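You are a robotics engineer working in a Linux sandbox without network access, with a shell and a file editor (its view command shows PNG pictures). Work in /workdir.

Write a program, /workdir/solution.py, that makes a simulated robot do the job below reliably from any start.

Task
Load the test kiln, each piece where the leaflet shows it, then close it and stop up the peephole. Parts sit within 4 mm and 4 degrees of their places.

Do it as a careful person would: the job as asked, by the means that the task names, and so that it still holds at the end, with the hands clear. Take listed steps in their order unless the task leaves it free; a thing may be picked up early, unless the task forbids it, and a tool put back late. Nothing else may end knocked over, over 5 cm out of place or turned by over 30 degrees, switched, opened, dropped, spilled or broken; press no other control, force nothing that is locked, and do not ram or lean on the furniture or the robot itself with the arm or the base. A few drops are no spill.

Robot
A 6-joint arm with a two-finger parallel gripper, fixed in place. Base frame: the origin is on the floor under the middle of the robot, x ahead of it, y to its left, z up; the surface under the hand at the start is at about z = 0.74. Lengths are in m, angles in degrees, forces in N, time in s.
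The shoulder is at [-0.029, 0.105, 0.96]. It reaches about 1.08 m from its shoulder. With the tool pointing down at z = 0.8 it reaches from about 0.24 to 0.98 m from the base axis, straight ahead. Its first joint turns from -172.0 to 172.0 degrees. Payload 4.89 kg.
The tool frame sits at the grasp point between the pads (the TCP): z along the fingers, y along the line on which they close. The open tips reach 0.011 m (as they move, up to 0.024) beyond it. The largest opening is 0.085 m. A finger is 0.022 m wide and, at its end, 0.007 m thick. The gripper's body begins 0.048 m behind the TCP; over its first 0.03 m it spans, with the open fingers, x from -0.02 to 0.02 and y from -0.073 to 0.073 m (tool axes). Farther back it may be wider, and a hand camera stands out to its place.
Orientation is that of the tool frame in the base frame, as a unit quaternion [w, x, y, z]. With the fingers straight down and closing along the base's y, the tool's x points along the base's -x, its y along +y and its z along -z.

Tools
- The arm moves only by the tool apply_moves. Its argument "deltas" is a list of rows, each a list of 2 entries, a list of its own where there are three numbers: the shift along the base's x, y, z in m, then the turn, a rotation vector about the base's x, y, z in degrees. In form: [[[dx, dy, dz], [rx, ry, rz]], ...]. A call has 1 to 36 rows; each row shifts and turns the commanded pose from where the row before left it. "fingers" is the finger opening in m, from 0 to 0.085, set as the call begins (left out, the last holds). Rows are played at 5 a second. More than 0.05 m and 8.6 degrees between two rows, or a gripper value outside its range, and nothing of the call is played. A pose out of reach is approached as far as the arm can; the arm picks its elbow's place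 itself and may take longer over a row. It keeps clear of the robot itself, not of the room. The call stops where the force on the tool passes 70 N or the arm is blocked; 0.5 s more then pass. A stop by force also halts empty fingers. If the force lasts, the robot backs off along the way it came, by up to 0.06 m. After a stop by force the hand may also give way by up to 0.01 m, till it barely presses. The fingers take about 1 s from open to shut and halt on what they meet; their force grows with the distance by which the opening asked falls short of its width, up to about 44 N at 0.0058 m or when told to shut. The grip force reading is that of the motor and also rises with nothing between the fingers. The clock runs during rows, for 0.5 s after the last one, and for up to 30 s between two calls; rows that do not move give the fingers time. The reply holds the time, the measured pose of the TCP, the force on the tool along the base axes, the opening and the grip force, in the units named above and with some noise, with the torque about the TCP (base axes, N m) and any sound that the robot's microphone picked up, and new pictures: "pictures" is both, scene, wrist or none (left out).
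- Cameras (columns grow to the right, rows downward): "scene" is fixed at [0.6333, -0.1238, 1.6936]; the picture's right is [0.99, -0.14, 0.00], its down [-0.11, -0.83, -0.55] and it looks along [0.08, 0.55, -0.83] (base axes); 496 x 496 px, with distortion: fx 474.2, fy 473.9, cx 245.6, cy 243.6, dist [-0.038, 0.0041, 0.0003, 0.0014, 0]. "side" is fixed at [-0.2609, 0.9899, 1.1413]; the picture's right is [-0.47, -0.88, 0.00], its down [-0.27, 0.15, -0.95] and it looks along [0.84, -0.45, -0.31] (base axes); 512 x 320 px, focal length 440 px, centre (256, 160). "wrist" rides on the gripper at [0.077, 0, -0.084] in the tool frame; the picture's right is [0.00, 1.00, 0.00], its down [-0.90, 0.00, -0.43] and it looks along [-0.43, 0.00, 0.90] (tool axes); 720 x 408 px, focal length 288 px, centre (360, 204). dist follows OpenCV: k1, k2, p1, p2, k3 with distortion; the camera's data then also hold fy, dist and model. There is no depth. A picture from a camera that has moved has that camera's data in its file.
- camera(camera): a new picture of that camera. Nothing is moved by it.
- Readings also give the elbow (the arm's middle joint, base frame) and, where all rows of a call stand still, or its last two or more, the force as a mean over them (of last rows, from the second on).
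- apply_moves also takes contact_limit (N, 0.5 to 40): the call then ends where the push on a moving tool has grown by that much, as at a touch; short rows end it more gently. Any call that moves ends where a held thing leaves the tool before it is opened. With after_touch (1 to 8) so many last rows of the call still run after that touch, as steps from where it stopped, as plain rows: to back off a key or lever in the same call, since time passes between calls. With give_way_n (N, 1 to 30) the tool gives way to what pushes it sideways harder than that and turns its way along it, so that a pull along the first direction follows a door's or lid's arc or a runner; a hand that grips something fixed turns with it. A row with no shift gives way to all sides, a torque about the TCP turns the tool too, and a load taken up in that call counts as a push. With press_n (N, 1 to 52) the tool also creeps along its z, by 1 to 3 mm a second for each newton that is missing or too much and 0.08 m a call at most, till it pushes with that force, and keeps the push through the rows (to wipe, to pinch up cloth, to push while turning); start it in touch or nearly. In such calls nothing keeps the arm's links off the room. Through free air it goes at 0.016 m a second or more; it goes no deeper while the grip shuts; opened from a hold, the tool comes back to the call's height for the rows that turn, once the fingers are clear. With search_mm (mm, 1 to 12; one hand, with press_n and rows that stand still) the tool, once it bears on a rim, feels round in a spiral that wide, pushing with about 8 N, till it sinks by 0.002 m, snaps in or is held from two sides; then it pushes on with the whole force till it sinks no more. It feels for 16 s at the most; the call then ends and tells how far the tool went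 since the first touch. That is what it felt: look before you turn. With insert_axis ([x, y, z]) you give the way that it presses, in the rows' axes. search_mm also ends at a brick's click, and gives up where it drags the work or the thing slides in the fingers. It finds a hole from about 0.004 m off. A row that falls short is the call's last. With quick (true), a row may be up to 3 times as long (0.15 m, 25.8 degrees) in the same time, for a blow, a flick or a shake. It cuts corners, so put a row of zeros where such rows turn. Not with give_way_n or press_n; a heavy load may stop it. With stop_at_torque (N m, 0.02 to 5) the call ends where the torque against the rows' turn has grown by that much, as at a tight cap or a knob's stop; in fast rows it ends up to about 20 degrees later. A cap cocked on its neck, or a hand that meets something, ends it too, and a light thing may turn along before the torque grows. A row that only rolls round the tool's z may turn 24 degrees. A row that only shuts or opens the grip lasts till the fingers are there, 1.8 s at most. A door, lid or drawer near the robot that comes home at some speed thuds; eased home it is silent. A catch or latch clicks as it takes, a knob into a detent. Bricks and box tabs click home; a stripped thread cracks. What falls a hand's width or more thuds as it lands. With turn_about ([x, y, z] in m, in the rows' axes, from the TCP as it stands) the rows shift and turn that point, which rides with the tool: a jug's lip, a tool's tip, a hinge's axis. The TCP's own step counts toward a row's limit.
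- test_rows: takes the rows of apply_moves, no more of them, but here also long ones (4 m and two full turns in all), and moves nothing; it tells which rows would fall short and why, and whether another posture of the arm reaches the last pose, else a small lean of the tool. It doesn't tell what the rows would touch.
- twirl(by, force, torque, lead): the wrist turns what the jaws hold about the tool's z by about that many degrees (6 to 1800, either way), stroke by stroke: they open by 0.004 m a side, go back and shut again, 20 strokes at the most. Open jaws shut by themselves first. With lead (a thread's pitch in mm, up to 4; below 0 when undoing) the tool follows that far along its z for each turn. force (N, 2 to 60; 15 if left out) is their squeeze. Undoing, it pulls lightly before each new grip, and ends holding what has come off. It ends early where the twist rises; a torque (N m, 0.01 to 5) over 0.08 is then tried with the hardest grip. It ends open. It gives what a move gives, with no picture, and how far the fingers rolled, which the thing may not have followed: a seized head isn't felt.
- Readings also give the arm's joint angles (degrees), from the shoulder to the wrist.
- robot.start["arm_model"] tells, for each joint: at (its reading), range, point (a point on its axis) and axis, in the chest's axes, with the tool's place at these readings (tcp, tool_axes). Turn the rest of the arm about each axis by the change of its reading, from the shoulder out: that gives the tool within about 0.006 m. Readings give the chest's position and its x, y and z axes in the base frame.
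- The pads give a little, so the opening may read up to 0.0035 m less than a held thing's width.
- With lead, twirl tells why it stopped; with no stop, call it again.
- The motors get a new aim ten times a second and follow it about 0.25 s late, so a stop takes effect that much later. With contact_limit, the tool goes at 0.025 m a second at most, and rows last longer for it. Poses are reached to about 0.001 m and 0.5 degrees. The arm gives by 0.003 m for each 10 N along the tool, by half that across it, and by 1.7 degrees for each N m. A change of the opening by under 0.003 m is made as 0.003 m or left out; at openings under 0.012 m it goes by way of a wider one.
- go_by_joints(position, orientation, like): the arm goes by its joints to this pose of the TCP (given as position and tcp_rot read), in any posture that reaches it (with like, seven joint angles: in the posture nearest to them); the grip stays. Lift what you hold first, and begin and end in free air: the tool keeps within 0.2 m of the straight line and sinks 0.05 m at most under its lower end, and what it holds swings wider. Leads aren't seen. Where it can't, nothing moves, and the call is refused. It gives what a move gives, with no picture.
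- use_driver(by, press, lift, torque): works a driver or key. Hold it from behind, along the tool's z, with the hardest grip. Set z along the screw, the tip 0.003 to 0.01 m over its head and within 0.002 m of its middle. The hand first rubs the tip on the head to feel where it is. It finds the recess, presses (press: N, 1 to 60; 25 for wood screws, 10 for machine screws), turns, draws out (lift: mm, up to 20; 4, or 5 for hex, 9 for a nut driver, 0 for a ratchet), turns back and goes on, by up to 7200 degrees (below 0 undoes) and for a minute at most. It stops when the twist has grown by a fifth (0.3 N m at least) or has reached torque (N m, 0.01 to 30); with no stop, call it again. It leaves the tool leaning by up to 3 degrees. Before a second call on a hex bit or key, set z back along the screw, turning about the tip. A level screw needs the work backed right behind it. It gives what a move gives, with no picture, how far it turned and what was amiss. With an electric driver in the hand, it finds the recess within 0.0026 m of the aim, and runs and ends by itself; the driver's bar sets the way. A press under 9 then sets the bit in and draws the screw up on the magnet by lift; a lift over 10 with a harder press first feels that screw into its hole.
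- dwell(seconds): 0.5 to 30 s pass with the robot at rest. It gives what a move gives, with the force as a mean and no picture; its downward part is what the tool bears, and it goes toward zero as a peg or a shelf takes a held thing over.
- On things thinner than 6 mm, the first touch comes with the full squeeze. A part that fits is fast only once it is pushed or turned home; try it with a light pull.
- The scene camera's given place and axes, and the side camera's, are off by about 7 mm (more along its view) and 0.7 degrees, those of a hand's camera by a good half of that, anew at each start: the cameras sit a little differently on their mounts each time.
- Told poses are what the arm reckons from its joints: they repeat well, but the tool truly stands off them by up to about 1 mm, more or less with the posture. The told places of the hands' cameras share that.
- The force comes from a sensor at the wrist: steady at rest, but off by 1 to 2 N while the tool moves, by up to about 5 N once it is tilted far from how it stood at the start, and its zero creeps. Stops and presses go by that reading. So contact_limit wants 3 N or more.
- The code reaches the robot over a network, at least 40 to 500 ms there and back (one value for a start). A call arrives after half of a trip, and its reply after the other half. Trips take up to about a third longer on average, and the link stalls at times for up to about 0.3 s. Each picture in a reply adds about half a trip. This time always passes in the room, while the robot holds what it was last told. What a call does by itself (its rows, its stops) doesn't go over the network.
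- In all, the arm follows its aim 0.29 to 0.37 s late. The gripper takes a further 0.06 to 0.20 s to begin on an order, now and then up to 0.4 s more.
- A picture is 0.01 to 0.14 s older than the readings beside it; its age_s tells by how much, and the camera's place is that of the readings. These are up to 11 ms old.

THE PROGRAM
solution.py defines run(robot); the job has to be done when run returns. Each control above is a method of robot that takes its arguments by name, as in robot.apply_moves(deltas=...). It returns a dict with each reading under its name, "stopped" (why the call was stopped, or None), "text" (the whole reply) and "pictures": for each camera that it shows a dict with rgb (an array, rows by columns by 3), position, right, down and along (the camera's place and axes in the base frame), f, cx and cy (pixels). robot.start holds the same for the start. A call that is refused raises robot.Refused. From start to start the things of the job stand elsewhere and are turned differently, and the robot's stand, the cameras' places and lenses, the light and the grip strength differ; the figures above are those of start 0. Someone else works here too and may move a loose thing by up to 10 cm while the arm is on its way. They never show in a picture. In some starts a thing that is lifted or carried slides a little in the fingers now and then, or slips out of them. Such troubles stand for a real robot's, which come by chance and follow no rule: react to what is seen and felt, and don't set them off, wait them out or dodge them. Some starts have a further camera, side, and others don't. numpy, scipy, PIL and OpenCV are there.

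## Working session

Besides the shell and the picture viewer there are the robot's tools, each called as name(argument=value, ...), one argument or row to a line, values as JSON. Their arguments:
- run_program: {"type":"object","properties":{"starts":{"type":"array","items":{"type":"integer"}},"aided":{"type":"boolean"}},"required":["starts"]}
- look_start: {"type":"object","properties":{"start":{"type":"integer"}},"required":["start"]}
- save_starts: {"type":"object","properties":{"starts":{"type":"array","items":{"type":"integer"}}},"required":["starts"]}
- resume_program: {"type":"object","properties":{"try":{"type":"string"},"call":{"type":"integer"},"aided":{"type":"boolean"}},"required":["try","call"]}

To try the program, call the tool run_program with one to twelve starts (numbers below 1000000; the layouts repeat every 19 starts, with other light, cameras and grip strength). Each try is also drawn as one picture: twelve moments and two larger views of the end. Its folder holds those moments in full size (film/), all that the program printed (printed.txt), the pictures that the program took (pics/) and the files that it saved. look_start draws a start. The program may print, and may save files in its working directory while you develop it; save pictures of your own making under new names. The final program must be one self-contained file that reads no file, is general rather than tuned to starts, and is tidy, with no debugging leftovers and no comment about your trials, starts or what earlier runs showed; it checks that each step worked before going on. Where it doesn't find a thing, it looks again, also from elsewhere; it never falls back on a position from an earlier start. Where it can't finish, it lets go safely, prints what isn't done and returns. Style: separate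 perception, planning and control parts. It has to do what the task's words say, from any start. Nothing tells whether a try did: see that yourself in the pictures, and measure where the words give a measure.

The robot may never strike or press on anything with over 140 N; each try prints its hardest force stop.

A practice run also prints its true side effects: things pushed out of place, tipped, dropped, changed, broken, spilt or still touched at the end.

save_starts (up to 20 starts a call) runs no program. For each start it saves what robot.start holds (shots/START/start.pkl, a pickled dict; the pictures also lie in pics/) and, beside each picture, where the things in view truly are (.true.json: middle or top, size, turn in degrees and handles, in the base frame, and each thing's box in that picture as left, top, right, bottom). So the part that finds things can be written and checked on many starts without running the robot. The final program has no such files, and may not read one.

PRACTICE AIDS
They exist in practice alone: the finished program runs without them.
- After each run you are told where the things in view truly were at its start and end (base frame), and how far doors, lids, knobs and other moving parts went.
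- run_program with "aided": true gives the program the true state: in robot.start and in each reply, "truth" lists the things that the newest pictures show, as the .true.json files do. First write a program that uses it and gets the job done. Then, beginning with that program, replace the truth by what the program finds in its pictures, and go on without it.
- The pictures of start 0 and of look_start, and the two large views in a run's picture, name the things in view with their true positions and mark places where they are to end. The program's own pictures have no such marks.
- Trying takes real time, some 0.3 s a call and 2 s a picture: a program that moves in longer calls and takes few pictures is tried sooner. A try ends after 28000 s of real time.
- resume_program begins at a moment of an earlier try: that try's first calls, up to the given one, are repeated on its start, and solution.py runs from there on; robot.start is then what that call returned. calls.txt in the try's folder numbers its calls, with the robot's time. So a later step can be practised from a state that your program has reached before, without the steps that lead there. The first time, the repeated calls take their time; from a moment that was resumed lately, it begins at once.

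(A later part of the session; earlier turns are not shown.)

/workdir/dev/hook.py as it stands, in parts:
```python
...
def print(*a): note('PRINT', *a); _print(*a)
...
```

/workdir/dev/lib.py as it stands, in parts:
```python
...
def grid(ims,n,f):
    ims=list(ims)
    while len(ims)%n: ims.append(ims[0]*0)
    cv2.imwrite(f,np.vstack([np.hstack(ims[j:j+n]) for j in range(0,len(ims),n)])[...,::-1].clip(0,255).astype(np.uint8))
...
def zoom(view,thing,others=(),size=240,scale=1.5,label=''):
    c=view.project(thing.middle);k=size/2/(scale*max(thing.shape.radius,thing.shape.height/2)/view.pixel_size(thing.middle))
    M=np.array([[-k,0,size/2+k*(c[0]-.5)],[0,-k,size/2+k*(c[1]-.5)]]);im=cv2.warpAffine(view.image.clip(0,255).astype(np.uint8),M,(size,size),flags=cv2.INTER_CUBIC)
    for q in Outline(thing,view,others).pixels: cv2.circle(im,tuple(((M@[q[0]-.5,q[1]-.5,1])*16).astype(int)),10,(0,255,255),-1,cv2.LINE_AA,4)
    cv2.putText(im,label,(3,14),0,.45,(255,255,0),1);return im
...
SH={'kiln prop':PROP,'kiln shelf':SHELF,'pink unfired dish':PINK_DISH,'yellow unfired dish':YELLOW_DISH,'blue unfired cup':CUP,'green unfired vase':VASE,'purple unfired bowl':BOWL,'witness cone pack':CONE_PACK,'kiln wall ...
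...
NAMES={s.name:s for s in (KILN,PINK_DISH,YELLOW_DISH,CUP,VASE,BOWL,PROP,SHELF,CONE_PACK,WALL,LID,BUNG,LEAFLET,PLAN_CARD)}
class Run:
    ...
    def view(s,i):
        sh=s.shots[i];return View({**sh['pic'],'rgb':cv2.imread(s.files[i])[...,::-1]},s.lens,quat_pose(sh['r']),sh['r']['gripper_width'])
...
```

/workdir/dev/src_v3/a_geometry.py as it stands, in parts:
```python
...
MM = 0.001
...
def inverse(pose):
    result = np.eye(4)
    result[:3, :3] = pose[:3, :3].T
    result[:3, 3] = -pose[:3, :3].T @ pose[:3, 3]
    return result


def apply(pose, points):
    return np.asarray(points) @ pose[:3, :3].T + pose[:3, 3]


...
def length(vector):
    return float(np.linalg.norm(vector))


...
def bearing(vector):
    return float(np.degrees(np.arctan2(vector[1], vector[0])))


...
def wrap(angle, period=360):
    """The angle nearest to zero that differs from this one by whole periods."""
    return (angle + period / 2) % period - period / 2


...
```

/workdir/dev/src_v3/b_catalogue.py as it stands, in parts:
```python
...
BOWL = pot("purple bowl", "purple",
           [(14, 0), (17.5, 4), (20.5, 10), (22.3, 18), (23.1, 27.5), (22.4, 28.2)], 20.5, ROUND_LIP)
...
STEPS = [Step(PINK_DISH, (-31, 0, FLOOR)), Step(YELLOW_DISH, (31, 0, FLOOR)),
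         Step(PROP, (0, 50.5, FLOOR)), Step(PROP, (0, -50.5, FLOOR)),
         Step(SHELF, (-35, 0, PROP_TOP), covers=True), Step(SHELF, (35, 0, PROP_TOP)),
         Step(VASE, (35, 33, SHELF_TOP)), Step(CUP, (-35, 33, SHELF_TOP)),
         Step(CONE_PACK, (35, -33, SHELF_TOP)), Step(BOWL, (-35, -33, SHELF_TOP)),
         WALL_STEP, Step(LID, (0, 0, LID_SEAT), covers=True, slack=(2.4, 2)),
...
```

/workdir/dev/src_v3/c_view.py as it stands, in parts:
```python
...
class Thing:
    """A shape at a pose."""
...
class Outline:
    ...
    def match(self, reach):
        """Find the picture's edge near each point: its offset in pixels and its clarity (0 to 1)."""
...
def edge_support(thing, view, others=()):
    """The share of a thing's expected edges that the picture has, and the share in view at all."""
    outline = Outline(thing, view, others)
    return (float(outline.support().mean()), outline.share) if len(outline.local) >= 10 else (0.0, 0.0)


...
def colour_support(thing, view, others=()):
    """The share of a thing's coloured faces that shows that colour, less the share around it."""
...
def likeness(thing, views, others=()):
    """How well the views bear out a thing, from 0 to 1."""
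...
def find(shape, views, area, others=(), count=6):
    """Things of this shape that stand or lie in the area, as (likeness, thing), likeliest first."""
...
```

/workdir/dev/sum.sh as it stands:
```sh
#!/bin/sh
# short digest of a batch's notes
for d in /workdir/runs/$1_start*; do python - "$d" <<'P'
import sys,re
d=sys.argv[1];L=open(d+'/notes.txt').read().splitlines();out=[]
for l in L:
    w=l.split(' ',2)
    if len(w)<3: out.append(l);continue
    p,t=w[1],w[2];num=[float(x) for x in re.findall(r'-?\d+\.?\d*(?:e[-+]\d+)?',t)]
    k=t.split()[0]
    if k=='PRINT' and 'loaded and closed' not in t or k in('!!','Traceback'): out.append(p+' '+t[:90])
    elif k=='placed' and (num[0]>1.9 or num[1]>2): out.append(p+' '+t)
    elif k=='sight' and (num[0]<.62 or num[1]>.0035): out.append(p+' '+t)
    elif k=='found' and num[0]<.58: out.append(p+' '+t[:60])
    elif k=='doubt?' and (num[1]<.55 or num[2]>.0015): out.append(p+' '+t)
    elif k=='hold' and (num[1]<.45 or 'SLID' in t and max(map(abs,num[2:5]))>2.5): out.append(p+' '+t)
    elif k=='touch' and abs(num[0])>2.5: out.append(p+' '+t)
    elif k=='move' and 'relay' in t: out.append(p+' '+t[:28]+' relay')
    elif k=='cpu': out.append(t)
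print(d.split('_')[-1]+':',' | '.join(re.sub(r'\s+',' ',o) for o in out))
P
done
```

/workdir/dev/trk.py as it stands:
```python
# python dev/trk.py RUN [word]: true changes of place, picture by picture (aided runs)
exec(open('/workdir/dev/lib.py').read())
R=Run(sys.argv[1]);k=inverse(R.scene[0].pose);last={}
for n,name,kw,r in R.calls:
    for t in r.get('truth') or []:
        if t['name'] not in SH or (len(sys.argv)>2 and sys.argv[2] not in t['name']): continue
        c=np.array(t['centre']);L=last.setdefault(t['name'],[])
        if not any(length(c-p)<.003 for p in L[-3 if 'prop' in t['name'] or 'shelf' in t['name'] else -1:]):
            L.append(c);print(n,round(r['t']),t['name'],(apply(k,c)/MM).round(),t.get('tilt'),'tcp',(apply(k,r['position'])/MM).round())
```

View /workdir/view/a.png

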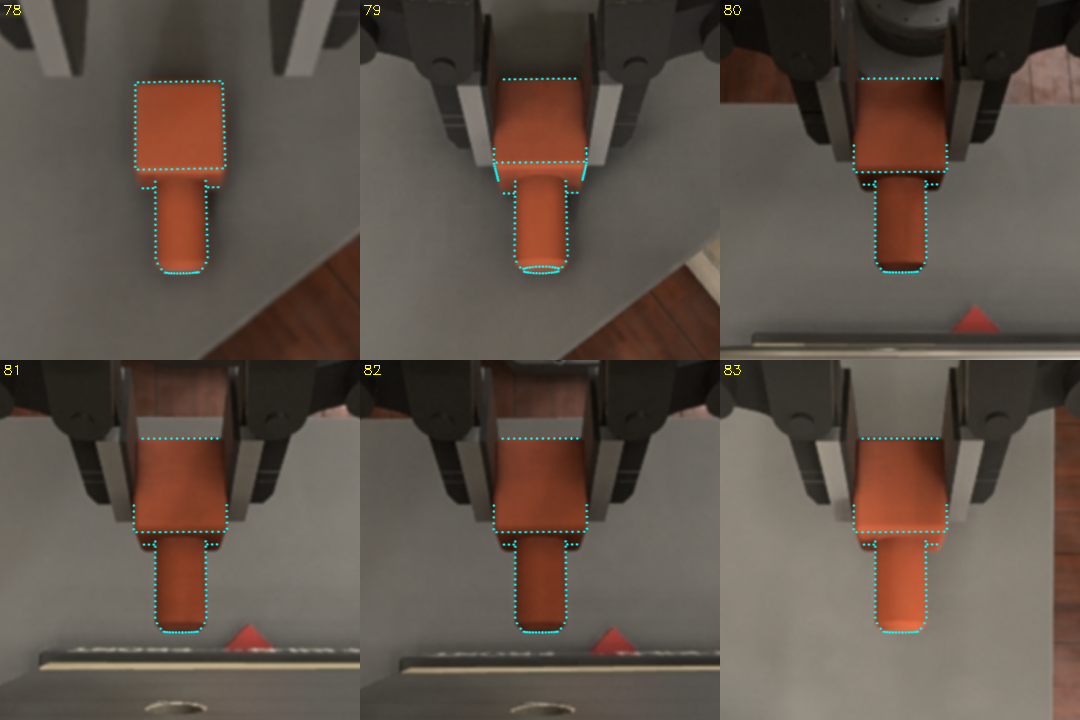

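run_program(
  starts=[241,242,243,244,245,246,247,248,249,250,251,252],
  aided=true,
)

```text
start 241: the program ran to its end; ended at 755 s after 315 calls; force stops 0; side effects: none; picture: runs/036_start241/film.png
truly, at the start (base frame, m): kiln prop middle [0.261, 0.613, 0.759], turned -44.0 degrees; kiln shelf middle [0.379, 0.572, 0.744], turned -42.0 degrees; kiln prop middle [0.274, 0.723, 0.759], turned 118.0 degrees; kiln shelf middle [0.434, 0.504, 0.744], turned -37.0 degrees; pink unfired dish middle [0.599, 0.287, 0.751], turned -35.0 degrees; yellow unfired dish middle [0.689, 0.261, 0.751], turned 28.0 degrees; blue unfired cup middle [0.549, 0.34, 0.759], turned 169.0 degrees; green unfired vase middle [0.794, 0.512, 0.761], turned -16.0 degrees; purple unfired bowl middle [0.748, 0.337, 0.754], turned 37.0 degrees; witness cone pack middle [0.747, 0.188, 0.758], turned -121.0 degrees; kiln wall section middle [0.479, 0.761, 0.795], turned -49.0 degrees; kiln lid middle [0.931, 0.283, 0.766], turned 143.0 degrees; peephole bung middle [0.841, 0.159, 0.752], turned -104.0 degrees
truly, at the end (base frame, m): kiln prop middle [0.679, 0.524, 0.802], turned 135.0 degrees; kiln shelf middle [0.667, 0.463, 0.825], turned -45.0 degrees; kiln prop middle [0.607, 0.453, 0.802], turned -45.0 degrees; kiln shelf middle [0.618, 0.512, 0.825], turned -45.0 degrees; pink unfired dish middle [0.621, 0.51, 0.794], turned 15.0 degrees; yellow unfired dish middle [0.665, 0.466, 0.794], turned -15.0 degrees; blue unfired cup middle [0.641, 0.537, 0.849], turned 98.0 degrees; green unfired vase middle [0.691, 0.487, 0.851], turned -21.0 degrees; purple unfired bowl middle [0.595, 0.49, 0.844], turned 119.0 degrees; witness cone pack middle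 [0.644, 0.44, 0.848], turned -45.0 degrees; kiln wall section middle [0.644, 0.488, 0.83], turned -45.0 degrees; kiln lid middle [0.643, 0.488, 0.904], turned 135.0 degrees; peephole bung middle [0.601, 0.395, 0.848], turned -45.0 degrees; test kiln leaflet middle [0.827, 0.747, 0.873], turned -43.0 degrees
The kiln is loaded and closed, and the peephole is stopped.

start 242: the program ran to its end; ended at 729 s after 308 calls; force stops 0; side effects: none; picture: runs/036_start242/film.png
truly, at the start (base frame, m): kiln prop middle [0.214, 0.639, 0.759], turned -47.0 degrees; kiln shelf middle [0.271, 0.543, 0.744], turned -42.0 degrees; kiln prop middle [0.078, 0.72, 0.759], turned 33.0 degrees; kiln shelf middle [0.392, 0.556, 0.744], turned -40.0 degrees; pink unfired dish middle [0.496, 0.259, 0.751], turned 152.0 degrees; yellow unfired dish middle [0.745, 0.053, 0.751], turned -155.0 degrees; blue unfired cup middle [0.875, 0.022, 0.759], turned -141.0 degrees; green unfired vase middle [0.751, 0.386, 0.761], turned -108.0 degrees; purple unfired bowl middle [0.642, 0.274, 0.754], turned 26.0 degrees; witness cone pack middle [0.689, 0.543, 0.758], turned 118.0 degrees; kiln wall section middle [0.333, 0.822, 0.795], turned -22.0 degrees; kiln lid middle [0.821, 0.245, 0.766], turned -46.0 degrees; peephole bung middle [0.653, 0.142, 0.752], turned 127.0 degrees
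truly, at the end (base frame, m): kiln prop middle [0.574, 0.488, 0.802], turned 135.0 degrees; kiln shelf middle [0.563, 0.428, 0.825], turned -45.0 degrees; kiln prop middle [0.502, 0.417, 0.802], turned -45.0 degrees; kiln shelf middle [0.512, 0.477, 0.825], turned -45.0 degrees; pink unfired dish middle [0.516, 0.475, 0.794], turned 135.0 degrees; yellow unfired dish middle [0.559, 0.431, 0.794], turned 162.0 degrees; blue unfired cup middle [0.537, 0.501, 0.849], turned -108.0 degrees; green unfired vase middle [0.585, 0.451, 0.851], turned -60.0 degrees; purple unfired bowl middle [0.489, 0.454, 0.844], turned 42.0 degrees; witness cone pack middle [0.539, 0.405, 0.848], turned 135.0 degrees; kiln wall section middle [0.538, 0.453, 0.83], turned -45.0 degrees; kiln lid middle [0.538, 0.452, 0.904], turned -44.0 degrees; peephole bung middle [0.495, 0.359, 0.848], turned -45.0 degrees; test kiln leaflet middle [0.769, 0.685, 0.873], turned -48.0 degrees
The kiln is loaded and closed, and the peephole is stopped.

start 243: the program ran to its end; ended at 834 s after 310 calls; force stops 0; side effects: none; picture: runs/036_start243/film.png
truly, at the start (base frame, m): kiln prop middle [0.292, 0.666, 0.759], turned -53.0 degrees; kiln shelf middle [0.416, 0.625, 0.744], turned -44.0 degrees; kiln prop middle [0.376, 0.88, 0.759], turned -104.0 degrees; kiln shelf middle [0.472, 0.565, 0.744], turned -55.0 degrees; pink unfired dish middle [0.512, 0.46, 0.751], turned -16.0 degrees; yellow unfired dish middle [0.612, 0.335, 0.751], turned 79.0 degrees; blue unfired cup middle [0.717, 0.359, 0.759], turned -156.0 degrees; green unfired vase middle [0.784, 0.252, 0.761], turned -155.0 degrees; purple unfired bowl middle [0.888, 0.404, 0.754], turned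 -45.0 degrees; witness cone pack middle [0.775, 0.166, 0.758], turned 159.0 degrees; kiln wall section middle [0.539, 0.784, 0.795], turned -46.0 degrees; kiln lid middle [0.995, 0.236, 0.766], turned -127.0 degrees; peephole bung middle [0.906, 0.09, 0.752], turned -75.0 degrees
truly, at the end (base frame, m): kiln prop middle [0.714, 0.559, 0.802], turned 135.0 degrees; kiln shelf middle [0.704, 0.498, 0.825], turned -45.0 degrees; kiln prop middle [0.643, 0.487, 0.802], turned 135.0 degrees; kiln shelf middle [0.654, 0.548, 0.825], turned -45.0 degrees; pink unfired dish middle [0.657, 0.545, 0.794], turned -25.0 degrees; yellow unfired dish middle [0.701, 0.501, 0.794], turned 21.0 degrees; blue unfired cup middle [0.677, 0.571, 0.849], turned -163.0 degrees; green unfired vase middle [0.727, 0.522, 0.851], turned -141.0 degrees; purple unfired bowl middle [0.631, 0.524, 0.844], turned -41.0 degrees; witness cone pack middle [0.68, 0.475, 0.848], turned 135.0 degrees; kiln wall section middle [0.679, 0.524, 0.83], turned -45.0 degrees; kiln lid middle [0.679, 0.524, 0.904], turned -134.0 degrees; peephole bung middle [0.636, 0.431, 0.848], turned -45.0 degrees; test kiln leaflet middle [0.911, 0.755, 0.873], turned -48.0 degrees
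The kiln is loaded and closed, and the peephole is stopped.

start 244: the program ran to its end; ended at 787 s after 311 calls; force stops 0; side effects: none; picture: runs/036_start244/film.png
truly, at the start (base frame, m): kiln prop middle [0.393, 0.773, 0.759], turned -43.0 degrees; kiln shelf middle [0.451, 0.6, 0.744], turned -39.0 degrees; kiln prop middle [0.348, 0.681, 0.759], turned -30.0 degrees; kiln shelf middle [0.648, 0.657, 0.744], turned 102.0 degrees; pink unfired dish middle [0.769, 0.316, 0.751], turned -94.0 degrees; yellow unfired dish middle [0.597, 0.372, 0.751], turned 80.0 degrees; blue unfired cup middle [0.887, 0.101, 0.759], turned 90.0 degrees; green unfired vase middle [0.711, 0.239, 0.761], turned 180.0 degrees; purple unfired bowl middle [0.501, 0.544, 0.754], turned 147.0 degrees; witness cone pack middle [1.028, 0.134, 0.758], turned -121.0 degrees; kiln wall section middle [0.553, 0.874, 0.795], turned -32.0 degrees; kiln lid middle [0.982, 0.293, 0.766], turned 135.0 degrees; peephole bung middle [0.913, 0.163, 0.752], turned 64.0 degrees
truly, at the end (base frame, m): kiln prop middle [0.678, 0.453, 0.802], turned 135.0 degrees; kiln shelf middle [0.739, 0.463, 0.825], turned -45.0 degrees; kiln prop middle [0.75, 0.524, 0.802], turned -45.0 degrees; kiln shelf middle [0.689, 0.513, 0.825], turned 135.0 degrees; pink unfired dish middle [0.692, 0.51, 0.794], turned -51.0 degrees; yellow unfired dish middle [0.736, 0.466, 0.794], turned 6.0 degrees; blue unfired cup middle [0.713, 0.537, 0.849], turned 13.0 degrees; green unfired vase middle [0.762, 0.487, 0.851], turned -177.0 degrees; purple unfired bowl middle [0.665, 0.489, 0.844], turned 99.0 degrees; witness cone pack middle [0.715, 0.44, 0.848], turned -45.0 degrees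; kiln wall section middle [0.714, 0.489, 0.83], turned -45.0 degrees; kiln lid middle [0.714, 0.49, 0.904], turned 135.0 degrees; peephole bung middle [0.671, 0.395, 0.848], turned -44.0 degrees; test kiln leaflet middle [0.925, 0.664, 0.873], turned -49.0 degrees
lid: the fingers did not shut on the piece
The kiln is loaded and closed, and the peephole is stopped.

start 245: the program ran to its end; ended at 779 s after 286 calls; force stops 0; side effects: none; picture: runs/036_start245/film.png
truly, at the start (base frame, m): kiln prop middle [0.208, 0.658, 0.759], turned 133.0 degrees; kiln shelf middle [0.481, 0.633, 0.744], turned -51.0 degrees; kiln prop middle [0.326, 0.686, 0.759], turned 151.0 degrees; kiln shelf middle [0.442, 0.474, 0.744], turned -159.0 degrees; pink unfired dish middle [0.834, 0.1, 0.751], turned -165.0 degrees; yellow unfired dish middle [0.711, 0.325, 0.751], turned -112.0 degrees; blue unfired cup middle [0.728, 0.241, 0.759], turned 131.0 degrees; green unfired vase middle [0.533, 0.383, 0.761], turned -38.0 degrees; purple unfired bowl middle [0.845, 0.373, 0.754], turned -109.0 degrees; witness cone pack middle [0.799, 0.172, 0.758], turned -35.0 degrees; kiln wall section middle [0.461, 0.87, 0.795], turned 27.0 degrees; kiln lid middle [0.962, 0.262, 0.766], turned 147.0 degrees; peephole bung middle [0.873, 0.034, 0.752], turned -153.0 degrees
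truly, at the end (base frame, m): kiln prop middle [0.608, 0.453, 0.802], turned -45.0 degrees; kiln shelf middle [0.668, 0.464, 0.825], turned -45.0 degrees; kiln prop middle [0.679, 0.524, 0.802], turned 135.0 degrees; kiln shelf middle [0.618, 0.512, 0.825], turned 135.0 degrees; pink unfired dish middle [0.621, 0.51, 0.794], turned -89.0 degrees; yellow unfired dish middle [0.665, 0.467, 0.794], turned -104.0 degrees; blue unfired cup middle [0.642, 0.537, 0.849], turned 116.0 degrees; green unfired vase middle [0.691, 0.487, 0.851], turned -46.0 degrees; purple unfired bowl middle [0.595, 0.49, 0.844], turned -80.0 degrees; witness cone pack middle [0.645, 0.44, 0.848], turned -45.0 degrees; kiln wall section middle [0.644, 0.489, 0.83], turned -45.0 degrees; kiln lid middle [0.643, 0.489, 0.904], turned 135.0 degrees; peephole bung middle [0.6, 0.396, 0.848], turned -46.0 degrees; test kiln leaflet middle [0.882, 0.702, 0.873], turned -58.0 degrees
The kiln is loaded and closed, and the peephole is stopped.

start 246: the program ran to its end; ended at 801 s after 311 calls; force stops 0; side effects: none; picture: runs/036_start246/film.png
truly, at the start (base frame, m): kiln prop middle [0.201, 0.832, 0.759], turned -37.0 degrees; kiln shelf middle [0.314, 0.653, 0.744], turned -46.0 degrees; kiln prop middle [0.207, 0.727, 0.759], turned -41.0 degrees; kiln shelf middle [0.361, 0.54, 0.744], turned 47.0 degrees; pink unfired dish middle [0.637, 0.294, 0.751], turned -112.0 degrees; yellow unfired dish middle [0.674, 0.463, 0.751], turned -128.0 degrees; blue unfired cup middle [0.795, 0.178, 0.759], turned 146.0 degrees; green unfired vase middle [0.467, 0.443, 0.761], turned -38.0 degrees; purple unfired bowl middle [0.553, 0.357, 0.754], turned -61.0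 degrees; witness cone pack middle [0.748, 0.462, 0.758], turned 45.0 degrees; kiln wall section middle [0.41, 0.827, 0.795], turned -53.0 degrees; kiln lid middle [0.85, 0.356, 0.766], turned -44.0 degrees; peephole bung middle [0.913, 0.192, 0.752], turned 41.0 degrees
truly, at the end (base frame, m): kiln prop middle [0.537, 0.523, 0.802], turned 135.0 degrees; kiln shelf middle [0.597, 0.534, 0.825], turned -45.0 degrees; kiln prop middle [0.609, 0.594, 0.802], turned 135.0 degrees; kiln shelf middle [0.548, 0.583, 0.825], turned -45.0 degrees; pink unfired dish middle [0.551, 0.581, 0.794], turned -62.0 degrees; yellow unfired dish middle [0.594, 0.537, 0.794], turned -122.0 degrees; blue unfired cup middle [0.572, 0.607, 0.849], turned 75.0 degrees; green unfired vase middle [0.621, 0.557, 0.851], turned -55.0 degrees; purple unfired bowl middle [0.524, 0.559, 0.844], turned -31.0 degrees; witness cone pack middle [0.576, 0.512, 0.848], turned 135.0 degrees; kiln wall section middle [0.573, 0.56, 0.83], turned -45.0 degrees; kiln lid middle [0.574, 0.559, 0.904], turned -45.0 degrees; peephole bung middle [0.53, 0.466, 0.848], turned -44.0 degrees; test kiln leaflet middle [0.763, 0.843, 0.873], turned -41.0 degrees
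wall section: the wall section is not where it was
The kiln is loaded and closed, and the peephole is stopped.

start 247: the program ran to its end; ended at 803 s after 303 calls; force stops 0; side effects: none; picture: runs/036_start247/film.png
truly, at the start (base frame, m): kiln prop middle [0.279, 0.694, 0.759], turned -51.0 degrees; kiln shelf middle [0.428, 0.6, 0.744], turned -33.0 degrees; kiln prop middle [0.294, 0.756, 0.759], turned -37.0 degrees; kiln shelf middle [0.559, 0.717, 0.744], turned -69.0 degrees; pink unfired dish middle [0.462, 0.508, 0.751], turned 83.0 degrees; yellow unfired dish middle [0.915, 0.125, 0.751], turned -119.0 degrees; blue unfired cup middle [0.666, 0.334, 0.759], turned 7.0 degrees; green unfired vase middle [0.6, 0.371, 0.761], turned -79.0 degrees; purple unfired bowl middle [0.796, 0.455, 0.754], turned 132.0 degrees; witness cone pack middle [0.755, 0.244, 0.758], turned 66.0 degrees; kiln wall section middle [0.459, 0.925, 0.795], turned 78.0 degrees; kiln lid middle [0.937, 0.351, 0.766], turned 155.0 degrees; peephole bung middle [0.836, 0.231, 0.752], turned 45.0 degrees
truly, at the end (base frame, m): kiln prop middle [0.68, 0.595, 0.802], turned 135.0 degrees; kiln shelf middle [0.668, 0.534, 0.825], turned -45.0 degrees; kiln prop middle [0.608, 0.523, 0.802], turned 135.0 degrees; kiln shelf middle [0.618, 0.584, 0.825], turned -45.0 degrees; pink unfired dish middle [0.622, 0.581, 0.794], turned 103.0 degrees; yellow unfired dish middle [0.666, 0.537, 0.794], turned -94.0 degrees; blue unfired cup middle [0.642, 0.607, 0.849], turned -4.0 degrees; green unfired vase middle [0.692, 0.557, 0.851], turned -62.0 degrees; purple unfired bowl middle [0.594, 0.561, 0.844], turned -159.0 degrees; witness cone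 pack middle [0.645, 0.51, 0.848], turned 135.0 degrees; kiln wall section middle [0.645, 0.559, 0.83], turned -45.0 degrees; kiln lid middle [0.644, 0.56, 0.904], turned 135.0 degrees; peephole bung middle [0.601, 0.466, 0.848], turned -45.0 degrees; test kiln leaflet middle [0.83, 0.756, 0.873], turned -49.0 degrees
yellow dish: the fingers did not shut on the piece
The kiln is loaded and closed, and the peephole is stopped.

start 248: the program ran to its end; ended at 734 s after 309 calls; force stops 0; side effects: none; picture: runs/036_start248/film.png
truly, at the start (base frame, m): kiln prop middle [0.284, 0.848, 0.759], turned -43.0 degrees; kiln shelf middle [0.344, 0.685, 0.744], turned -48.0 degrees; kiln prop middle [0.261, 0.782, 0.759], turned 143.0 degrees; kiln shelf middle [0.416, 0.621, 0.744], turned -46.0 degrees; pink unfired dish middle [0.544, 0.446, 0.751], turned -59.0 degrees; yellow unfired dish middle [0.767, 0.366, 0.751], turned 135.0 degrees; blue unfired cup middle [0.641, 0.36, 0.759], turned 73.0 degrees; green unfired vase middle [0.722, 0.453, 0.761], turned 24.0 degrees; purple unfired bowl middle [0.794, 0.491, 0.754], turned -21.0 degrees; witness cone pack middle [0.828, 0.245, 0.758], turned -54.0 degrees; kiln wall section middle [0.431, 0.883, 0.795], turned -42.0 degrees; kiln lid middle [0.963, 0.31, 0.766], turned 55.0 degrees; peephole bung middle [0.839, 0.568, 0.752], turned 53.0 degrees
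truly, at the end (base frame, m): kiln prop middle [0.572, 0.558, 0.802], turned -45.0 degrees; kiln shelf middle [0.633, 0.569, 0.825], turned -45.0 degrees; kiln prop middle [0.644, 0.63, 0.802], turned -45.0 degrees; kiln shelf middle [0.583, 0.619, 0.825], turned -45.0 degrees; pink unfired dish middle [0.586, 0.616, 0.794], turned -54.0 degrees; yellow unfired dish middle [0.63, 0.572, 0.794], turned 139.0 degrees; blue unfired cup middle [0.607, 0.642, 0.849], turned 47.0 degrees; green unfired vase middle [0.656, 0.593, 0.851], turned 13.0 degrees; purple unfired bowl middle [0.56, 0.595, 0.844], turned 7.0 degrees; witness cone pack middle [0.609, 0.545, 0.848], turned -45.0 degrees; kiln wall section middle [0.608, 0.595, 0.83], turned -45.0 degrees; kiln lid middle [0.607, 0.595, 0.904], turned 45.0 degrees; peephole bung middle [0.565, 0.501, 0.848], turned -45.0 degrees; test kiln leaflet middle [0.811, 0.86, 0.873], turned -48.0 degrees
green vase: the green vase is not where it was
The kiln is loaded and closed, and the peephole is stopped.

start 249: the program ran to its end; ended at 690 s after 292 calls; force stops 0; side effects: none; picture: runs/036_start249/film.png
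truly, at the start (base frame, m): kiln prop middle [0.229, 0.721, 0.759], turned -30.0 degrees; kiln shelf middle [0.386, 0.715, 0.744], turned -32.0 degrees; kiln prop middle [0.311, 0.806, 0.759], turned 127.0 degrees; kiln shelf middle [0.444, 0.617, 0.744], turned -19.0 degrees; pink unfired dish middle [0.548, 0.441, 0.751], turned -22.0 degrees; yellow unfired dish middle [0.761, 0.4, 0.751], turned -86.0 degrees; blue unfired cup middle [0.614, 0.374, 0.759], turned -101.0 degrees; green unfired vase middle [0.783, 0.214, 0.761], turned -120.0 degrees; purple unfired bowl middle [0.841, 0.48, 0.754], turned -67.0 degrees; witness cone pack middle [0.946, 0.159, 0.758], turned 60.0 degrees; kiln wall section middle [0.521, 0.931, 0.795], turned -37.0 degrees; kiln lid middle [0.963, 0.356, 0.766], turned -48.0 degrees; peephole bung middle [0.849, 0.138, 0.752], turned 22.0 degrees
truly, at the end (base frame, m): kiln prop middle [0.608, 0.524, 0.802], turned 135.0 degrees; kiln shelf middle [0.668, 0.534, 0.825], turned -45.0 degrees; kiln prop middle [0.679, 0.594, 0.802], turned -45.0 degrees; kiln shelf middle [0.618, 0.583, 0.825], turned -44.0 degrees; pink unfired dish middle [0.622, 0.581, 0.794], turned -17.0 degrees; yellow unfired dish middle [0.666, 0.537, 0.794], turned -112.0 degrees; blue unfired cup middle [0.642, 0.607, 0.849], turned -177.0 degrees; green unfired vase middle [0.691, 0.557, 0.851], turned -85.0 degrees; purple unfired bowl middle [0.595, 0.56, 0.844], turned -83.0 degrees; witness cone pack middle [0.645, 0.511, 0.848], turned 135.0 degrees; kiln wall section middle [0.644, 0.559, 0.83], turned -45.0 degrees; kiln lid middle [0.644, 0.56, 0.904], turned -45.0 degrees; peephole bung middle [0.601, 0.466, 0.848], turned -45.0 degrees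; test kiln leaflet middle [0.893, 0.77, 0.873], turned -43.0 degrees
The kiln is loaded and closed, and the peephole is stopped.

start 250: the program ran to its end; ended at 881 s after 350 calls; force stops 0; side effects: none; picture: runs/036_start250/film.png
truly, at the start (base frame, m): kiln prop middle [0.247, 0.756, 0.759], turned 121.0 degrees; kiln shelf middle [0.365, 0.702, 0.744], turned -53.0 degrees; kiln prop middle [0.278, 0.861, 0.759], turned 125.0 degrees; kiln shelf middle [0.431, 0.617, 0.744], turned -17.0 degrees; pink unfired dish middle [0.521, 0.42, 0.751], turned 78.0 degrees; yellow unfired dish middle [0.591, 0.346, 0.751], turned -9.0 degrees; blue unfired cup middle [0.684, 0.305, 0.759], turned 160.0 degrees; green unfired vase middle [0.779, 0.499, 0.761], turned 84.0 degrees; purple unfired bowl middle [0.654, 0.413, 0.754], turned 135.0 degrees; witness cone pack middle [0.861, 0.142, 0.758], turned -23.0 degrees; kiln wall section middle [0.435, 0.973, 0.795], turned 90.0 degrees; kiln lid middle [0.901, 0.368, 0.766], turned -45.0 degrees; peephole bung middle [0.813, 0.267, 0.752], turned -142.0 degrees
truly, at the end (base frame, m): kiln prop middle [0.644, 0.63, 0.802], turned -45.0 degrees; kiln shelf middle [0.633, 0.569, 0.825], turned -45.0 degrees; kiln prop middle [0.573, 0.558, 0.802], turned -45.0 degrees; kiln shelf middle [0.583, 0.619, 0.825], turned -45.0 degrees; pink unfired dish middle [0.586, 0.616, 0.794], turned 85.0 degrees; yellow unfired dish middle [0.631, 0.572, 0.794], turned -59.0 degrees; blue unfired cup middle [0.607, 0.642, 0.849], turned 118.0 degrees; green unfired vase middle [0.657, 0.593, 0.851], turned 108.0 degrees; purple unfired bowl middle [0.561, 0.596, 0.844], turned -130.0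 degrees; kiln wall section middle [0.608, 0.595, 0.83], turned -45.0 degrees; kiln lid middle [0.609, 0.594, 0.904], turned -45.0 degrees; peephole bung middle [0.564, 0.501, 0.848], turned -45.0 degrees
pink dish: the fingers did not shut on the piece
The kiln is loaded and closed, and the peephole is stopped.

start 251: the program ran to its end; ended at 846 s after 289 calls; force stops 0; side effects: none; picture: runs/036_start251/film.png
truly, at the start (base frame, m): kiln prop middle [0.278, 0.692, 0.759], turned -59.0 degrees; kiln shelf middle [0.42, 0.616, 0.744], turned -41.0 degrees; kiln prop middle [0.362, 0.716, 0.759], turned -37.0 degrees; kiln shelf middle [0.468, 0.515, 0.744], turned 175.0 degrees; pink unfired dish middle [0.554, 0.406, 0.751], turned -164.0 degrees; yellow unfired dish middle [0.609, 0.354, 0.751], turned -77.0 degrees; blue unfired cup middle [0.72, 0.347, 0.759], turned 175.0 degrees; green unfired vase middle [0.83, 0.2, 0.761], turned -52.0 degrees; purple unfired bowl middle [0.793, 0.658, 0.754], turned -15.0 degrees; witness cone pack middle [0.801, 0.136, 0.758], turned 67.0 degrees; kiln wall section middle [0.491, 0.817, 0.795], turned -50.0 degrees; kiln lid middle [1.009, 0.31, 0.766], turned -130.0 degrees; peephole bung middle [0.895, 0.082, 0.752], turned -76.0 degrees
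truly, at the end (base frame, m): kiln prop middle [0.643, 0.488, 0.802], turned 135.0 degrees; kiln shelf middle [0.703, 0.498, 0.825], turned -45.0 degrees; kiln prop middle [0.714, 0.559, 0.802], turned 135.0 degrees; kiln shelf middle [0.653, 0.548, 0.825], turned 135.0 degrees; pink unfired dish middle [0.657, 0.545, 0.794], turned -141.0 degrees; yellow unfired dish middle [0.7, 0.501, 0.794], turned -145.0 degrees; blue unfired cup middle [0.677, 0.571, 0.849], turned 162.0 degrees; green unfired vase middle [0.726, 0.522, 0.851], turned -78.0 degrees; purple unfired bowl middle [0.63, 0.524, 0.844], turned 175.0 degrees; witness cone pack middle [0.68, 0.476, 0.848], turned 135.0 degrees; kiln wall section middle [0.679, 0.523, 0.83], turned -45.0 degrees; kiln lid middle [0.679, 0.523, 0.904], turned -135.0 degrees; peephole bung middle [0.636, 0.43, 0.848], turned -45.0 degrees; test kiln leaflet middle [0.875, 0.803, 0.873], turned -45.0 degrees
yellow dish: the yellow dish is not where it was
The kiln is loaded and closed, and the peephole is stopped.

start 252: the program ran to its end; ended at 732 s after 279 calls; force stops 0; side effects: none; picture: runs/036_start252/film.png
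truly, at the start (base frame, m): kiln prop middle [0.243, 0.676, 0.759], turned 39.0 degrees; kiln shelf middle [0.308, 0.642, 0.744], turned -41.0 degrees; kiln prop middle [0.139, 0.771, 0.759], turned -77.0 degrees; kiln shelf middle [0.364, 0.571, 0.744], turned -48.0 degrees; pink unfired dish middle [0.912, 0.181, 0.751], turned -148.0 degrees; yellow unfired dish middle [0.737, 0.485, 0.751], turned 144.0 degrees; blue unfired cup middle [0.785, 0.098, 0.759], turned 142.0 degrees; green unfired vase middle [0.458, 0.461, 0.761], turned 72.0 degrees; purple unfired bowl middle [0.71, 0.262, 0.754], turned -26.0 degrees; witness cone pack middle [0.612, 0.334, 0.758], turned -113.0 degrees; kiln wall section middle [0.378, 0.923, 0.795], turned 72.0 degrees; kiln lid middle [0.846, 0.361, 0.766], turned -35.0 degrees; peephole bung middle [0.529, 0.368, 0.752], turned 43.0 degrees
truly, at the end (base frame, m): kiln prop middle [0.609, 0.595, 0.802], turned -45.0 degrees; kiln shelf middle [0.598, 0.535, 0.825], turned -45.0 degrees; kiln prop middle [0.538, 0.523, 0.802], turned 135.0 degrees; kiln shelf middle [0.548, 0.584, 0.825], turned -45.0 degrees; pink unfired dish middle [0.551, 0.581, 0.794], turned -61.0 degrees; yellow unfired dish middle [0.595, 0.537, 0.794], turned 140.0 degrees; blue unfired cup middle [0.572, 0.607, 0.849], turned 113.0 degrees; green unfired vase middle [0.621, 0.557, 0.851], turned 48.0 degrees; purple unfired bowl middle [0.525, 0.56, 0.844], turned 2.0 degrees; witness cone pack middle [0.575, 0.511, 0.848], turned -45.0 degrees; kiln wall section middle [0.574, 0.559, 0.83], turned -45.0 degrees; kiln lid middle [0.574, 0.559, 0.904], turned -45.0 degrees; peephole bung middle [0.53, 0.466, 0.848], turned -45.0 degrees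; test kiln leaflet middle [0.737, 0.747, 0.873], turned -37.0 degrees
The kiln is loaded and closed, and the peephole is stopped.
```

```bash
cd /workdir; sh dev/sum.sh 036 | cut -c1-700 | head -14; ls runs/036_start250 runs/036_start250/film | head -40; for s in 250 246 252; do echo == $s; grep -n "cone" runs/036_start$s/notes.txt | cut -c1-140; python dev/trk.py 036_start$s cone | tail -4; done
```

```text
start241: p10 found purple bowl 0.5 None None | p67 touch 6.3 [1.0, 0.8, 0.1] 22.0 [-0.5 -0.7 6.3] | p68 hold wall section 0.13 0.6 [ 0.2 -0.2 6.1] [ 0.2 0.2 -0. ] SLID | p78 hold bung 0.15 0.68 [ 4.6 0.2 -1.9] [0. 3.5 0.1] SLID | p78 touch 3.1 [-5.0, -3.2, -0.6] 23.9 [ 0.2 -3.1 2.2] | cpu 84 sim 755.0 pictures 87
start242: p40 sight green vase 0.86 [0.004 0.0017] | cpu 87 sim 728.6 pictures 82
start243: p44 sight green vase 0.82 [0.0041 0.0027] | p67 hold wall section 0.29 0.76 [-0.1 -0.4 3.7] [ 0.7 -0. 0.1] SLID | cpu 83 sim 834.0 pictures 83
start244: p21 touch 3.1 [-0.2, 0.0, 0.8] 17.9 [-0.3 0.7 3.1] | p59 hold wall section 0.23 0.71 [ 3.7 -0.7 5.6] [ 0.5 4.2 -0.4] SLID | p59 touch 2.7 [0.9, 1.0, -3.4] 22.1 [0.1 2.2 2.7] | p62 doubt? cone pack 2 0.52 [0. 0.] | p63 PRINT lid: the fingers did not shut on the piece | p71 move bung 8.9 0.0 [ 1. 68. relay | cpu 89 sim 787.1 pictures 84
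start245: p17 hold yellow dish 0.23 0.76 [-0.1 -0. -3.3] [-0.2 -0.1 0. ] SLID | p31 hold shelf 0.18 0.83 [0.1 0. 3. ] [-0.1 -0.2 0. ] SLID | p35 touch 4.3 [0.1, 0.8, 0.7] 52.0 [ 0.2 -0. 4.3] | p36 hold shelf 0.14 0.81 [ 0.8 -0. 3.7] [0.2 0.4 0. ] SLID | p60 hold wall section 0.12 0.77 [ 2. -0.7 8.4] [ 1. 0. -0.3] SLID | p63 doubt? purple bowl 2 0.47 [0. 0.] | p66 sight purple bowl 0.56 [0.0012 0.0001] | p73 hold bung 0.51 0.78 [ 2.5 0.2 -3. ] [ 0. 3.5 -0.2] SLID | cpu 85 sim 778.5 pictures 79
start246: p56 doubt? prop 2 0.79 [0.0016 0.4193] | p57 sight wall section 0.35 [0.0196 2.8573] | p57 PRINT wall section: the wall section is not where it was | p66 hold wall section 0.07 0.65 [0.2 0.6 8.6] [-1.1 0.2 0. ] SLID | p73 move bung 9.4 0.2 [ 5. 65. relay | p80 hold bung 0.2 0.74 [-0.6 -0. 3.1] [-0. 3.2 0.1] SLID | p80 touch -2.7 [-7.0, -7.1, -0.6] 24.0 [-0.3 2.7 1.4] | cpu 97 sim 800.4 pictures 86
start247: p15 PRINT yellow dish: the fingers did not shut on the piece | p61 doubt? prop 2 0.59 [0.0031 2.0928] | p65 hold wall section 0.24 0.42 [ 1.1 0.2 -1.5] [0. 0.2 0.4]  | p66 hold wall section 0.31 0.49 [-2.1 -0.3 2.6] [-0.4 -0.1 -0.5] SLID | cpu 86 sim 803.2 pictures 82
start248: p10 found cone pack 0.57 [ 0.403 -0.09 0.018] 0 | p37 sight green vase 0.0 [0.0003 0.0022] | p37 PRINT green vase: the green vase is not where it was | p71 move bung 12.8 3.0 [ 26. 72 relay | p74 hold bung 0.56 0.71 [-2.7 -0.3 2.7] [ 0.5 1.5 -0.8] SLID | cpu 93 sim 733.8 pictures 84
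start249: p10 found purple bowl 0.5 None None | p64 doubt? pink dish 1 0.52 [0. 0.] | cpu 78 sim 690.1 pictures 83
start250: p11 PRINT pink dish: the fingers did not shut on the piece | p61 move wall section 12.3 2.5 [ relay | p64 touch 2.6 [-0.9, 0.6, -4.5] 22.0 [-0.3 0.4 2.6] | p89 doubt? lid 2 0.81 [0.0018 0.7065] | cpu 92 sim 881.1 pictures 93
start251: p15 sight yellow dish 0.0 [0.0006 0.0026] | p15 PRINT yellow dish: the yellow dish is not where it was | p61 doubt? prop 2 0.52 [0. 0.] | cpu 83 sim 845.2 pictures 80
start252: p35 hold shelf 0.27 0.79 [ 1.4 -0. 4.1] [0.1 2.6 0.2] SLID | p72 placed bung [2.4 0.2] | cpu 76 sim 731.9 pictures 75
runs/036_start250:
calls.txt
film
film.png
log.pkl
notes.txt
pics
printed.txt
solution.py

runs/036_start250/film:
00_0s.png
01_23s.png
02_91s.png
03_124s.png
04_162s.png
05_225s.png
06_282s.png
07_390s.png
08_485s.png
09_597s.png
10_826s.png
11_881s.png
== 250
11:22 p10 found cone pack 0.7 [ 0.498 -0.141  0.018] 0
92:179 p49 move cone pack 1.9 1.0 [  1.  57.  61. 118.  90. -66.] 
93:181 p50 sight cone pack 0.77 [2.000e-04 2.294e-01]
95:186 p51 hold cone pack 0.67 0.75 [ 0.1  0.2 -0.3] [ 0.  -1.6 -0.3] 
96:189 p52 hold cone pack 0.73 0.73
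98:196 p53 sight cone pack 0.74 [0.0003 0.0324]
99:196 p53 placed cone pack [0.3 0. ]
109:221 p61 doubt? cone pack 4 0.73 [0. 0.]
135:262 p71 doubt? cone pack 2 0.75 [0. 0.]
187 464 witness cone pack [ 498. -142.   88.] 0 tcp [ 498. -142.   93.]
188 469 witness cone pack [ 35. -33. 179.] 0 tcp [ 35. -33. 184.]
191 476 witness cone pack [ 35. -33. 113.] 0 tcp [ 35. -33. 118.]
192 478 witness cone pack [ 35. -32. 109.] 0 tcp [ 35. -33. 115.]
== 246
11:22 p10 found cone pack 0.65 [0.192 0.056 0.018] 0
87:165 p44 move cone pack 2.1 1.0 [ 25.  59.  57. 116.  90.  69.] 
88:167 p45 sight cone pack 0.77 [2.000e-04 2.889e-01]
90:172 p46 hold cone pack 0.51 0.66 [-0.1 -0.2  0.1] [ 0.2 -1.9  0.5] 
91:175 p47 hold cone pack 0.4 0.65 [ 0.2 -0.   0.9] [ 0.1  2.7 -0.2] SLID
93:183 p48 sight cone pack 0.68 [0.0018 0.7977]
94:183 p48 placed cone pack [1.8 0.8]
104:208 p56 doubt? cone pack 4 0.65 [0. 0.]
118:223 p63 doubt? cone pack 4 0.66 [0. 0.]
137:247 p69 doubt? cone pack 2 0.68 [0. 0.]
1 5 witness cone pack [192.  56.  19.] 0 tcp [-30. -13. 310.]
173 436 witness cone pack [192.  56.  87.] 0 tcp [192.  56.  95.]
174 440 witness cone pack [ 34. -34. 176.] 0 tcp [ 35. -33. 184.]
178 448 witness cone pack [ 35. -32. 111.] 3 tcp [ 35. -32. 119.]
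== 252
11:22 p10 found cone pack 0.71 [ 0.186 -0.131  0.018] 0
87:163 p44 move cone pack 1.8 1.0 [ 19.  38.  99. 137.  90.  42.] 
88:165 p45 sight cone pack 0.79 [0.0003 0.2273]
90:170 p46 hold cone pack 0.56 0.68 [ 0.1 -0.3 -0.2] [-0.   0.3 -0. ] 
91:173 p47 hold cone pack 0.66 0.66
93:180 p48 sight cone pack 0.65 [0.0011 0.5523]
94:180 p48 placed cone pack [1.1 0.6]
104:205 p56 doubt? cone pack 4 0.65 [0. 0.]
123:231 p62 doubt? cone pack 2 0.68 [0. 0.]
171 440 witness cone pack [ 187. -131.   88.] 0 tcp [ 186. -131.   94.]
172 443 witness cone pack [ 35. -33. 179.] 0 tcp [ 34. -33. 184.]
175 450 witness cone pack [ 36. -32. 112.] 0 tcp [ 36. -32. 118.]
176 452 witness cone pack [ 36. -32. 109.] 0 tcp [ 36. -32. 115.]
```

```bash
cd /workdir && cat > dev/acc.py <<'E'
# true end offsets (kiln frame, mm) from the last truth of aided runs
exec(open('/workdir/dev/lib.py').read())
rows={}
for d in [x for a in sys.argv[1:] for x in sorted(glob.glob(f'/workdir/runs/{a}_*'))]:
    R=Run(d.split('/')[-1]);k=R.scene[0].pose;last={}
    for n,name,kw,r in R.calls:
        T=r.get('truth') or [];T=T['things'] if isinstance(T,dict) else T
        for t in T:
            if t['name'] not in SH: continue
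            p=apply(inverse(k),t['centre'])
            for i,st in enumerate(STEPS):
                e=(p-apply(st.place,st.shape.middle))/MM
                if st.shape is SH[t['name']] and length(e)<12: last[i]=(e,wrap(t['yaw']-bearing(k[:,0]),st.shape.symmetry) if st.shape.symmetry else 0,t.get('tilt',0))
    for i,v in last.items(): rows.setdefault(i,[]).append((d[-12:],*v))
for i in sorted(rows):
    E=np.array([r[1] for r in rows[i]]);n=np.linalg.norm(E[:,:2],axis=1);w=n.argmax()
    print(STEPS[i].shape.name[:8].ljust(9),len(E),'mean',E.mean(0).round(1),'sd',E.std(0).round(1),'max',n.max().round(1),rows[i][w][0],'p90',np.percentile(n,90).round(1),'yaw',round(max(abs(r[2]) for r in rows[i]),1),'tilt',max(r[3] for r in rows[i]))
E
python dev/acc.py 027 029 031 035 036 | head -20
```

```text
pink dis  60 mean [-0.1  0.2  0.2] sd [0.6 0.6 0.7] max 1.9 031_start212 p90 1.2 yaw 0 tilt 0
yellow d  60 mean [0.1 0.2 0.2] sd [0.7 0.5 0.7] max 1.9 029_start201 p90 1.2 yaw 0 tilt 0
prop      60 mean [-0.1  0.3  0.5] sd [0.8 0.4 0.7] max 3.3 029_start201 p90 1.4 yaw 0.2 tilt 0
prop      58 mean [-0.2  0.3  0.5] sd [0.6 0.5 0.7] max 2.1 029_start209 p90 1.3 yaw 0.9 tilt 180
shelf     58 mean [-0.1 -0.3  0.5] sd [0.5 0.6 0.7] max 1.6 031_start217 p90 1.3 yaw 0.9 tilt 0
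shelf     58 mean [0.1 0.1 0.5] sd [0.6 0.7 0.7] max 2.0 027_start107 p90 1.2 yaw 1.0 tilt 0
green va  58 mean [-0.   0.2  0.8] sd [0.5 0.6 0.7] max 2.0 027_start107 p90 1.3 yaw 0 tilt 0
blue cup  58 mean [-0.2  0.2  0.8] sd [0.6 0.4 0.7] max 1.8 035_start233 p90 1.1 yaw 0 tilt 0
cone pac  58 mean [-0.1  0.   0.8] sd [0.5 0.8 0.7] max 2.4 036_start246 p90 1.4 yaw 1.0 tilt 0
purple b  58 mean [-0.1  0.1  0.7] sd [0.6 0.6 0.7] max 2.0 029_start207 p90 1.3 yaw 0 tilt 0
wall sec  57 mean [-0.1  0.9  0.5] sd [0.9 0.5 0.7] max 2.3 029_start207 p90 1.9 yaw 0.2 tilt 0
lid       57 mean [-0.3  0.4  0.5] sd [0.9 0.7 0.7] max 2.6 029_start207 p90 1.8 yaw 1.1 tilt 0
bung      57 mean [-0.7 -0.8 -0.5] sd [0.8 0.5 0.7] max 2.9 029_start209 p90 2.2 yaw 1.2 tilt 3
```

```bash
cd /workdir && cat > dev/t58.py <<'E'
import pickle,glob,sys,re,numpy as np
S={}
for d in [x for a in sys.argv[1:] for x in sorted(glob.glob(f'/workdir/runs/{a}_*'))]:
    prev=''
    for l in open(d+'/notes.txt'):
        m=re.match(r'\d+ p(\d+) (sight|found|hold) ([a-z ]+?) (\d\.\d+)( \d\.\d+)?(.*)',l)
        if m:
            k=m[2]
            if k=='sight': k+='_put' if prev.startswith('touch') else '_pick' if prev.startswith('move') else '_x'
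            if k=='hold':
                if not prev.startswith('grip'): prev='';continue
            S.setdefault((k,m[3]),[]).append((float(m[5] if k=='hold' else m[4]),d[-3:]+'p'+m[1]))
        w=l.split(' ',2);prev=w[2] if len(w)>2 else ''
for k in sorted(S):
    v=sorted(x for x in S[k] if x[0]>.2)
    if v and v[0][0]<.66: print(k[0].ljust(10),k[1][:8].ljust(8),len(v),'med',v[len(v)//2][0],' '.join(f'{a}:{b}' for a,b in v[:5]))
E
python dev/t58.py 027 029 031 035 036 | head -40
```

```text
found      cone pac 60 med 0.7 0.57:248p10 0.59:249p10 0.61:212p10 0.63:217p10 0.64:110p10
found      green va 66 med 0.74 0.64:102p10 0.64:249p10 0.65:235p10 0.66:241p10 0.66:251p10
found      prop     135 med 0.89 0.5:213p42 0.5:213p65 0.52:213p37 0.55:213p50 0.55:213p55
found      purple b 62 med 0.68 0.5:241p10 0.5:249p10 0.58:238p10 0.58:249p18 0.62:105p10
found      shelf    138 med 0.86 0.54:205p186 0.75:108p31 0.76:205p32 0.77:235p10 0.78:238p10
found      wall sec 71 med 0.68 0.62:202p10 0.63:102p10 0.63:219p10 0.63:242p10 0.63:248p10
hold       cone pac 64 med 0.71 0.64:249p54 0.65:105p49 0.65:219p51 0.65:229p51 0.66:219p119
hold       green va 72 med 0.8 0.63:234p38 0.64:215p38 0.67:101p41 0.69:102p38 0.72:219p75
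hold       purple b 66 med 0.73 0.62:218p50 0.64:104p54 0.64:216p50 0.65:220p66 0.66:104p54
hold       shelf    176 med 0.9 0.25:214p30 0.55:205p194 0.64:205p201 0.76:219p83 0.8:219p71
hold       wall sec 68 med 0.68 0.31:209p60 0.37:235p66 0.42:216p58 0.42:247p65 0.45:209p62
sight_pick bung     67 med 0.81 0.62:229p72 0.63:211p73 0.64:248p72 0.65:218p134 0.67:210p68
sight_pick cone pac 64 med 0.77 0.62:219p78 0.68:249p53 0.69:220p77 0.7:204p45 0.71:219p50
sight_pick pink dis 63 med 0.88 0.31:213p11 0.83:205p11 0.84:205p11 0.84:211p11 0.85:110p11
sight_pick prop     135 med 0.91 0.3:213p63 0.36:213p86 0.83:210p26 0.85:244p23 0.86:240p33
sight_pick purple b 67 med 0.77 0.59:218p49 0.64:104p53 0.64:244p49 0.65:104p53 0.65:237p60
sight_pick shelf    183 med 0.92 0.65:205p193 0.84:219p70 0.84:249p41 0.85:218p77 0.85:220p81
sight_pick wall sec 70 med 0.79 0.35:246p57 0.38:104p59 0.66:249p65 0.66:251p62 0.67:211p57
sight_put  bung     67 med 0.72 0.61:219p158 0.63:245p76 0.63:248p75 0.64:246p83 0.66:110p73
sight_put  cone pac 64 med 0.75 0.63:219p121 0.65:219p53 0.65:248p53 0.65:252p48 0.66:214p51
sight_x    cone pac 1 med 0.61 0.61:219p134
sight_x    purple b 2 med 0.65 0.56:245p66 0.65:219p143
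```

```bash
cd /workdir && cat > dev/t59.py <<'E'
exec(open('/workdir/dev/lib.py').read())
ims=[]
for run in ('036_start249','036_start241','035_start238'):
    R=Run(run);b=[Thing(NAMES[n[3][0]],n[3][1]) for n in R.notes if n[3] and n[3][0]=='purple bowl'][0];others=[t for t in R.scene if t.shape is not BOWL]
    V=[R.view(i) for i in range(11)];o=[]
    for i,v in enumerate(V):
        e,s=edge_support(b,v,others)
        if s>.3: o.append(f'{i}:{e:.2f}/{colour_support(b,v,others):.2f}/{s:.1f}');ims.append((run,zoom(v,b,others,160,1.5,o[-1])))
    print(run,round(likeness(b,V,others),2),o)
    print([ (round(s,2),round(length(t.middle-b.middle)/MM,1)) for s,t in find(BOWL,V,(R.scene[0].pose,.75,.5),others)])
grid([im for _,im in ims][:21],7,'/workdir/view/a.png')
E
python dev/t59.py | head
```

```text
036_start249 0.56 ['0:0.53/0.99/1.0', '1:0.65/1.00/1.0', '2:0.49/0.99/1.0', '6:0.48/0.93/1.0', '9:0.58/0.99/1.0', '10:0.62/1.00/1.0']
[(0.45, 5.6)]
036_start241 0.54 ['0:0.43/1.00/1.0', '1:0.62/1.00/0.6', '2:0.50/1.00/1.0', '4:0.63/1.00/0.7', '7:0.63/0.99/1.0', '8:0.54/1.00/1.0']
[(0.48, 2.1)]
035_start238 0.58 ['0:0.60/1.00/0.4', '1:0.57/1.00/1.0', '2:0.59/1.00/1.0', '4:0.73/1.00/1.0', '7:0.63/1.00/1.0', '8:0.41/1.00/1.0']
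[(0.58, 0.0)]
```

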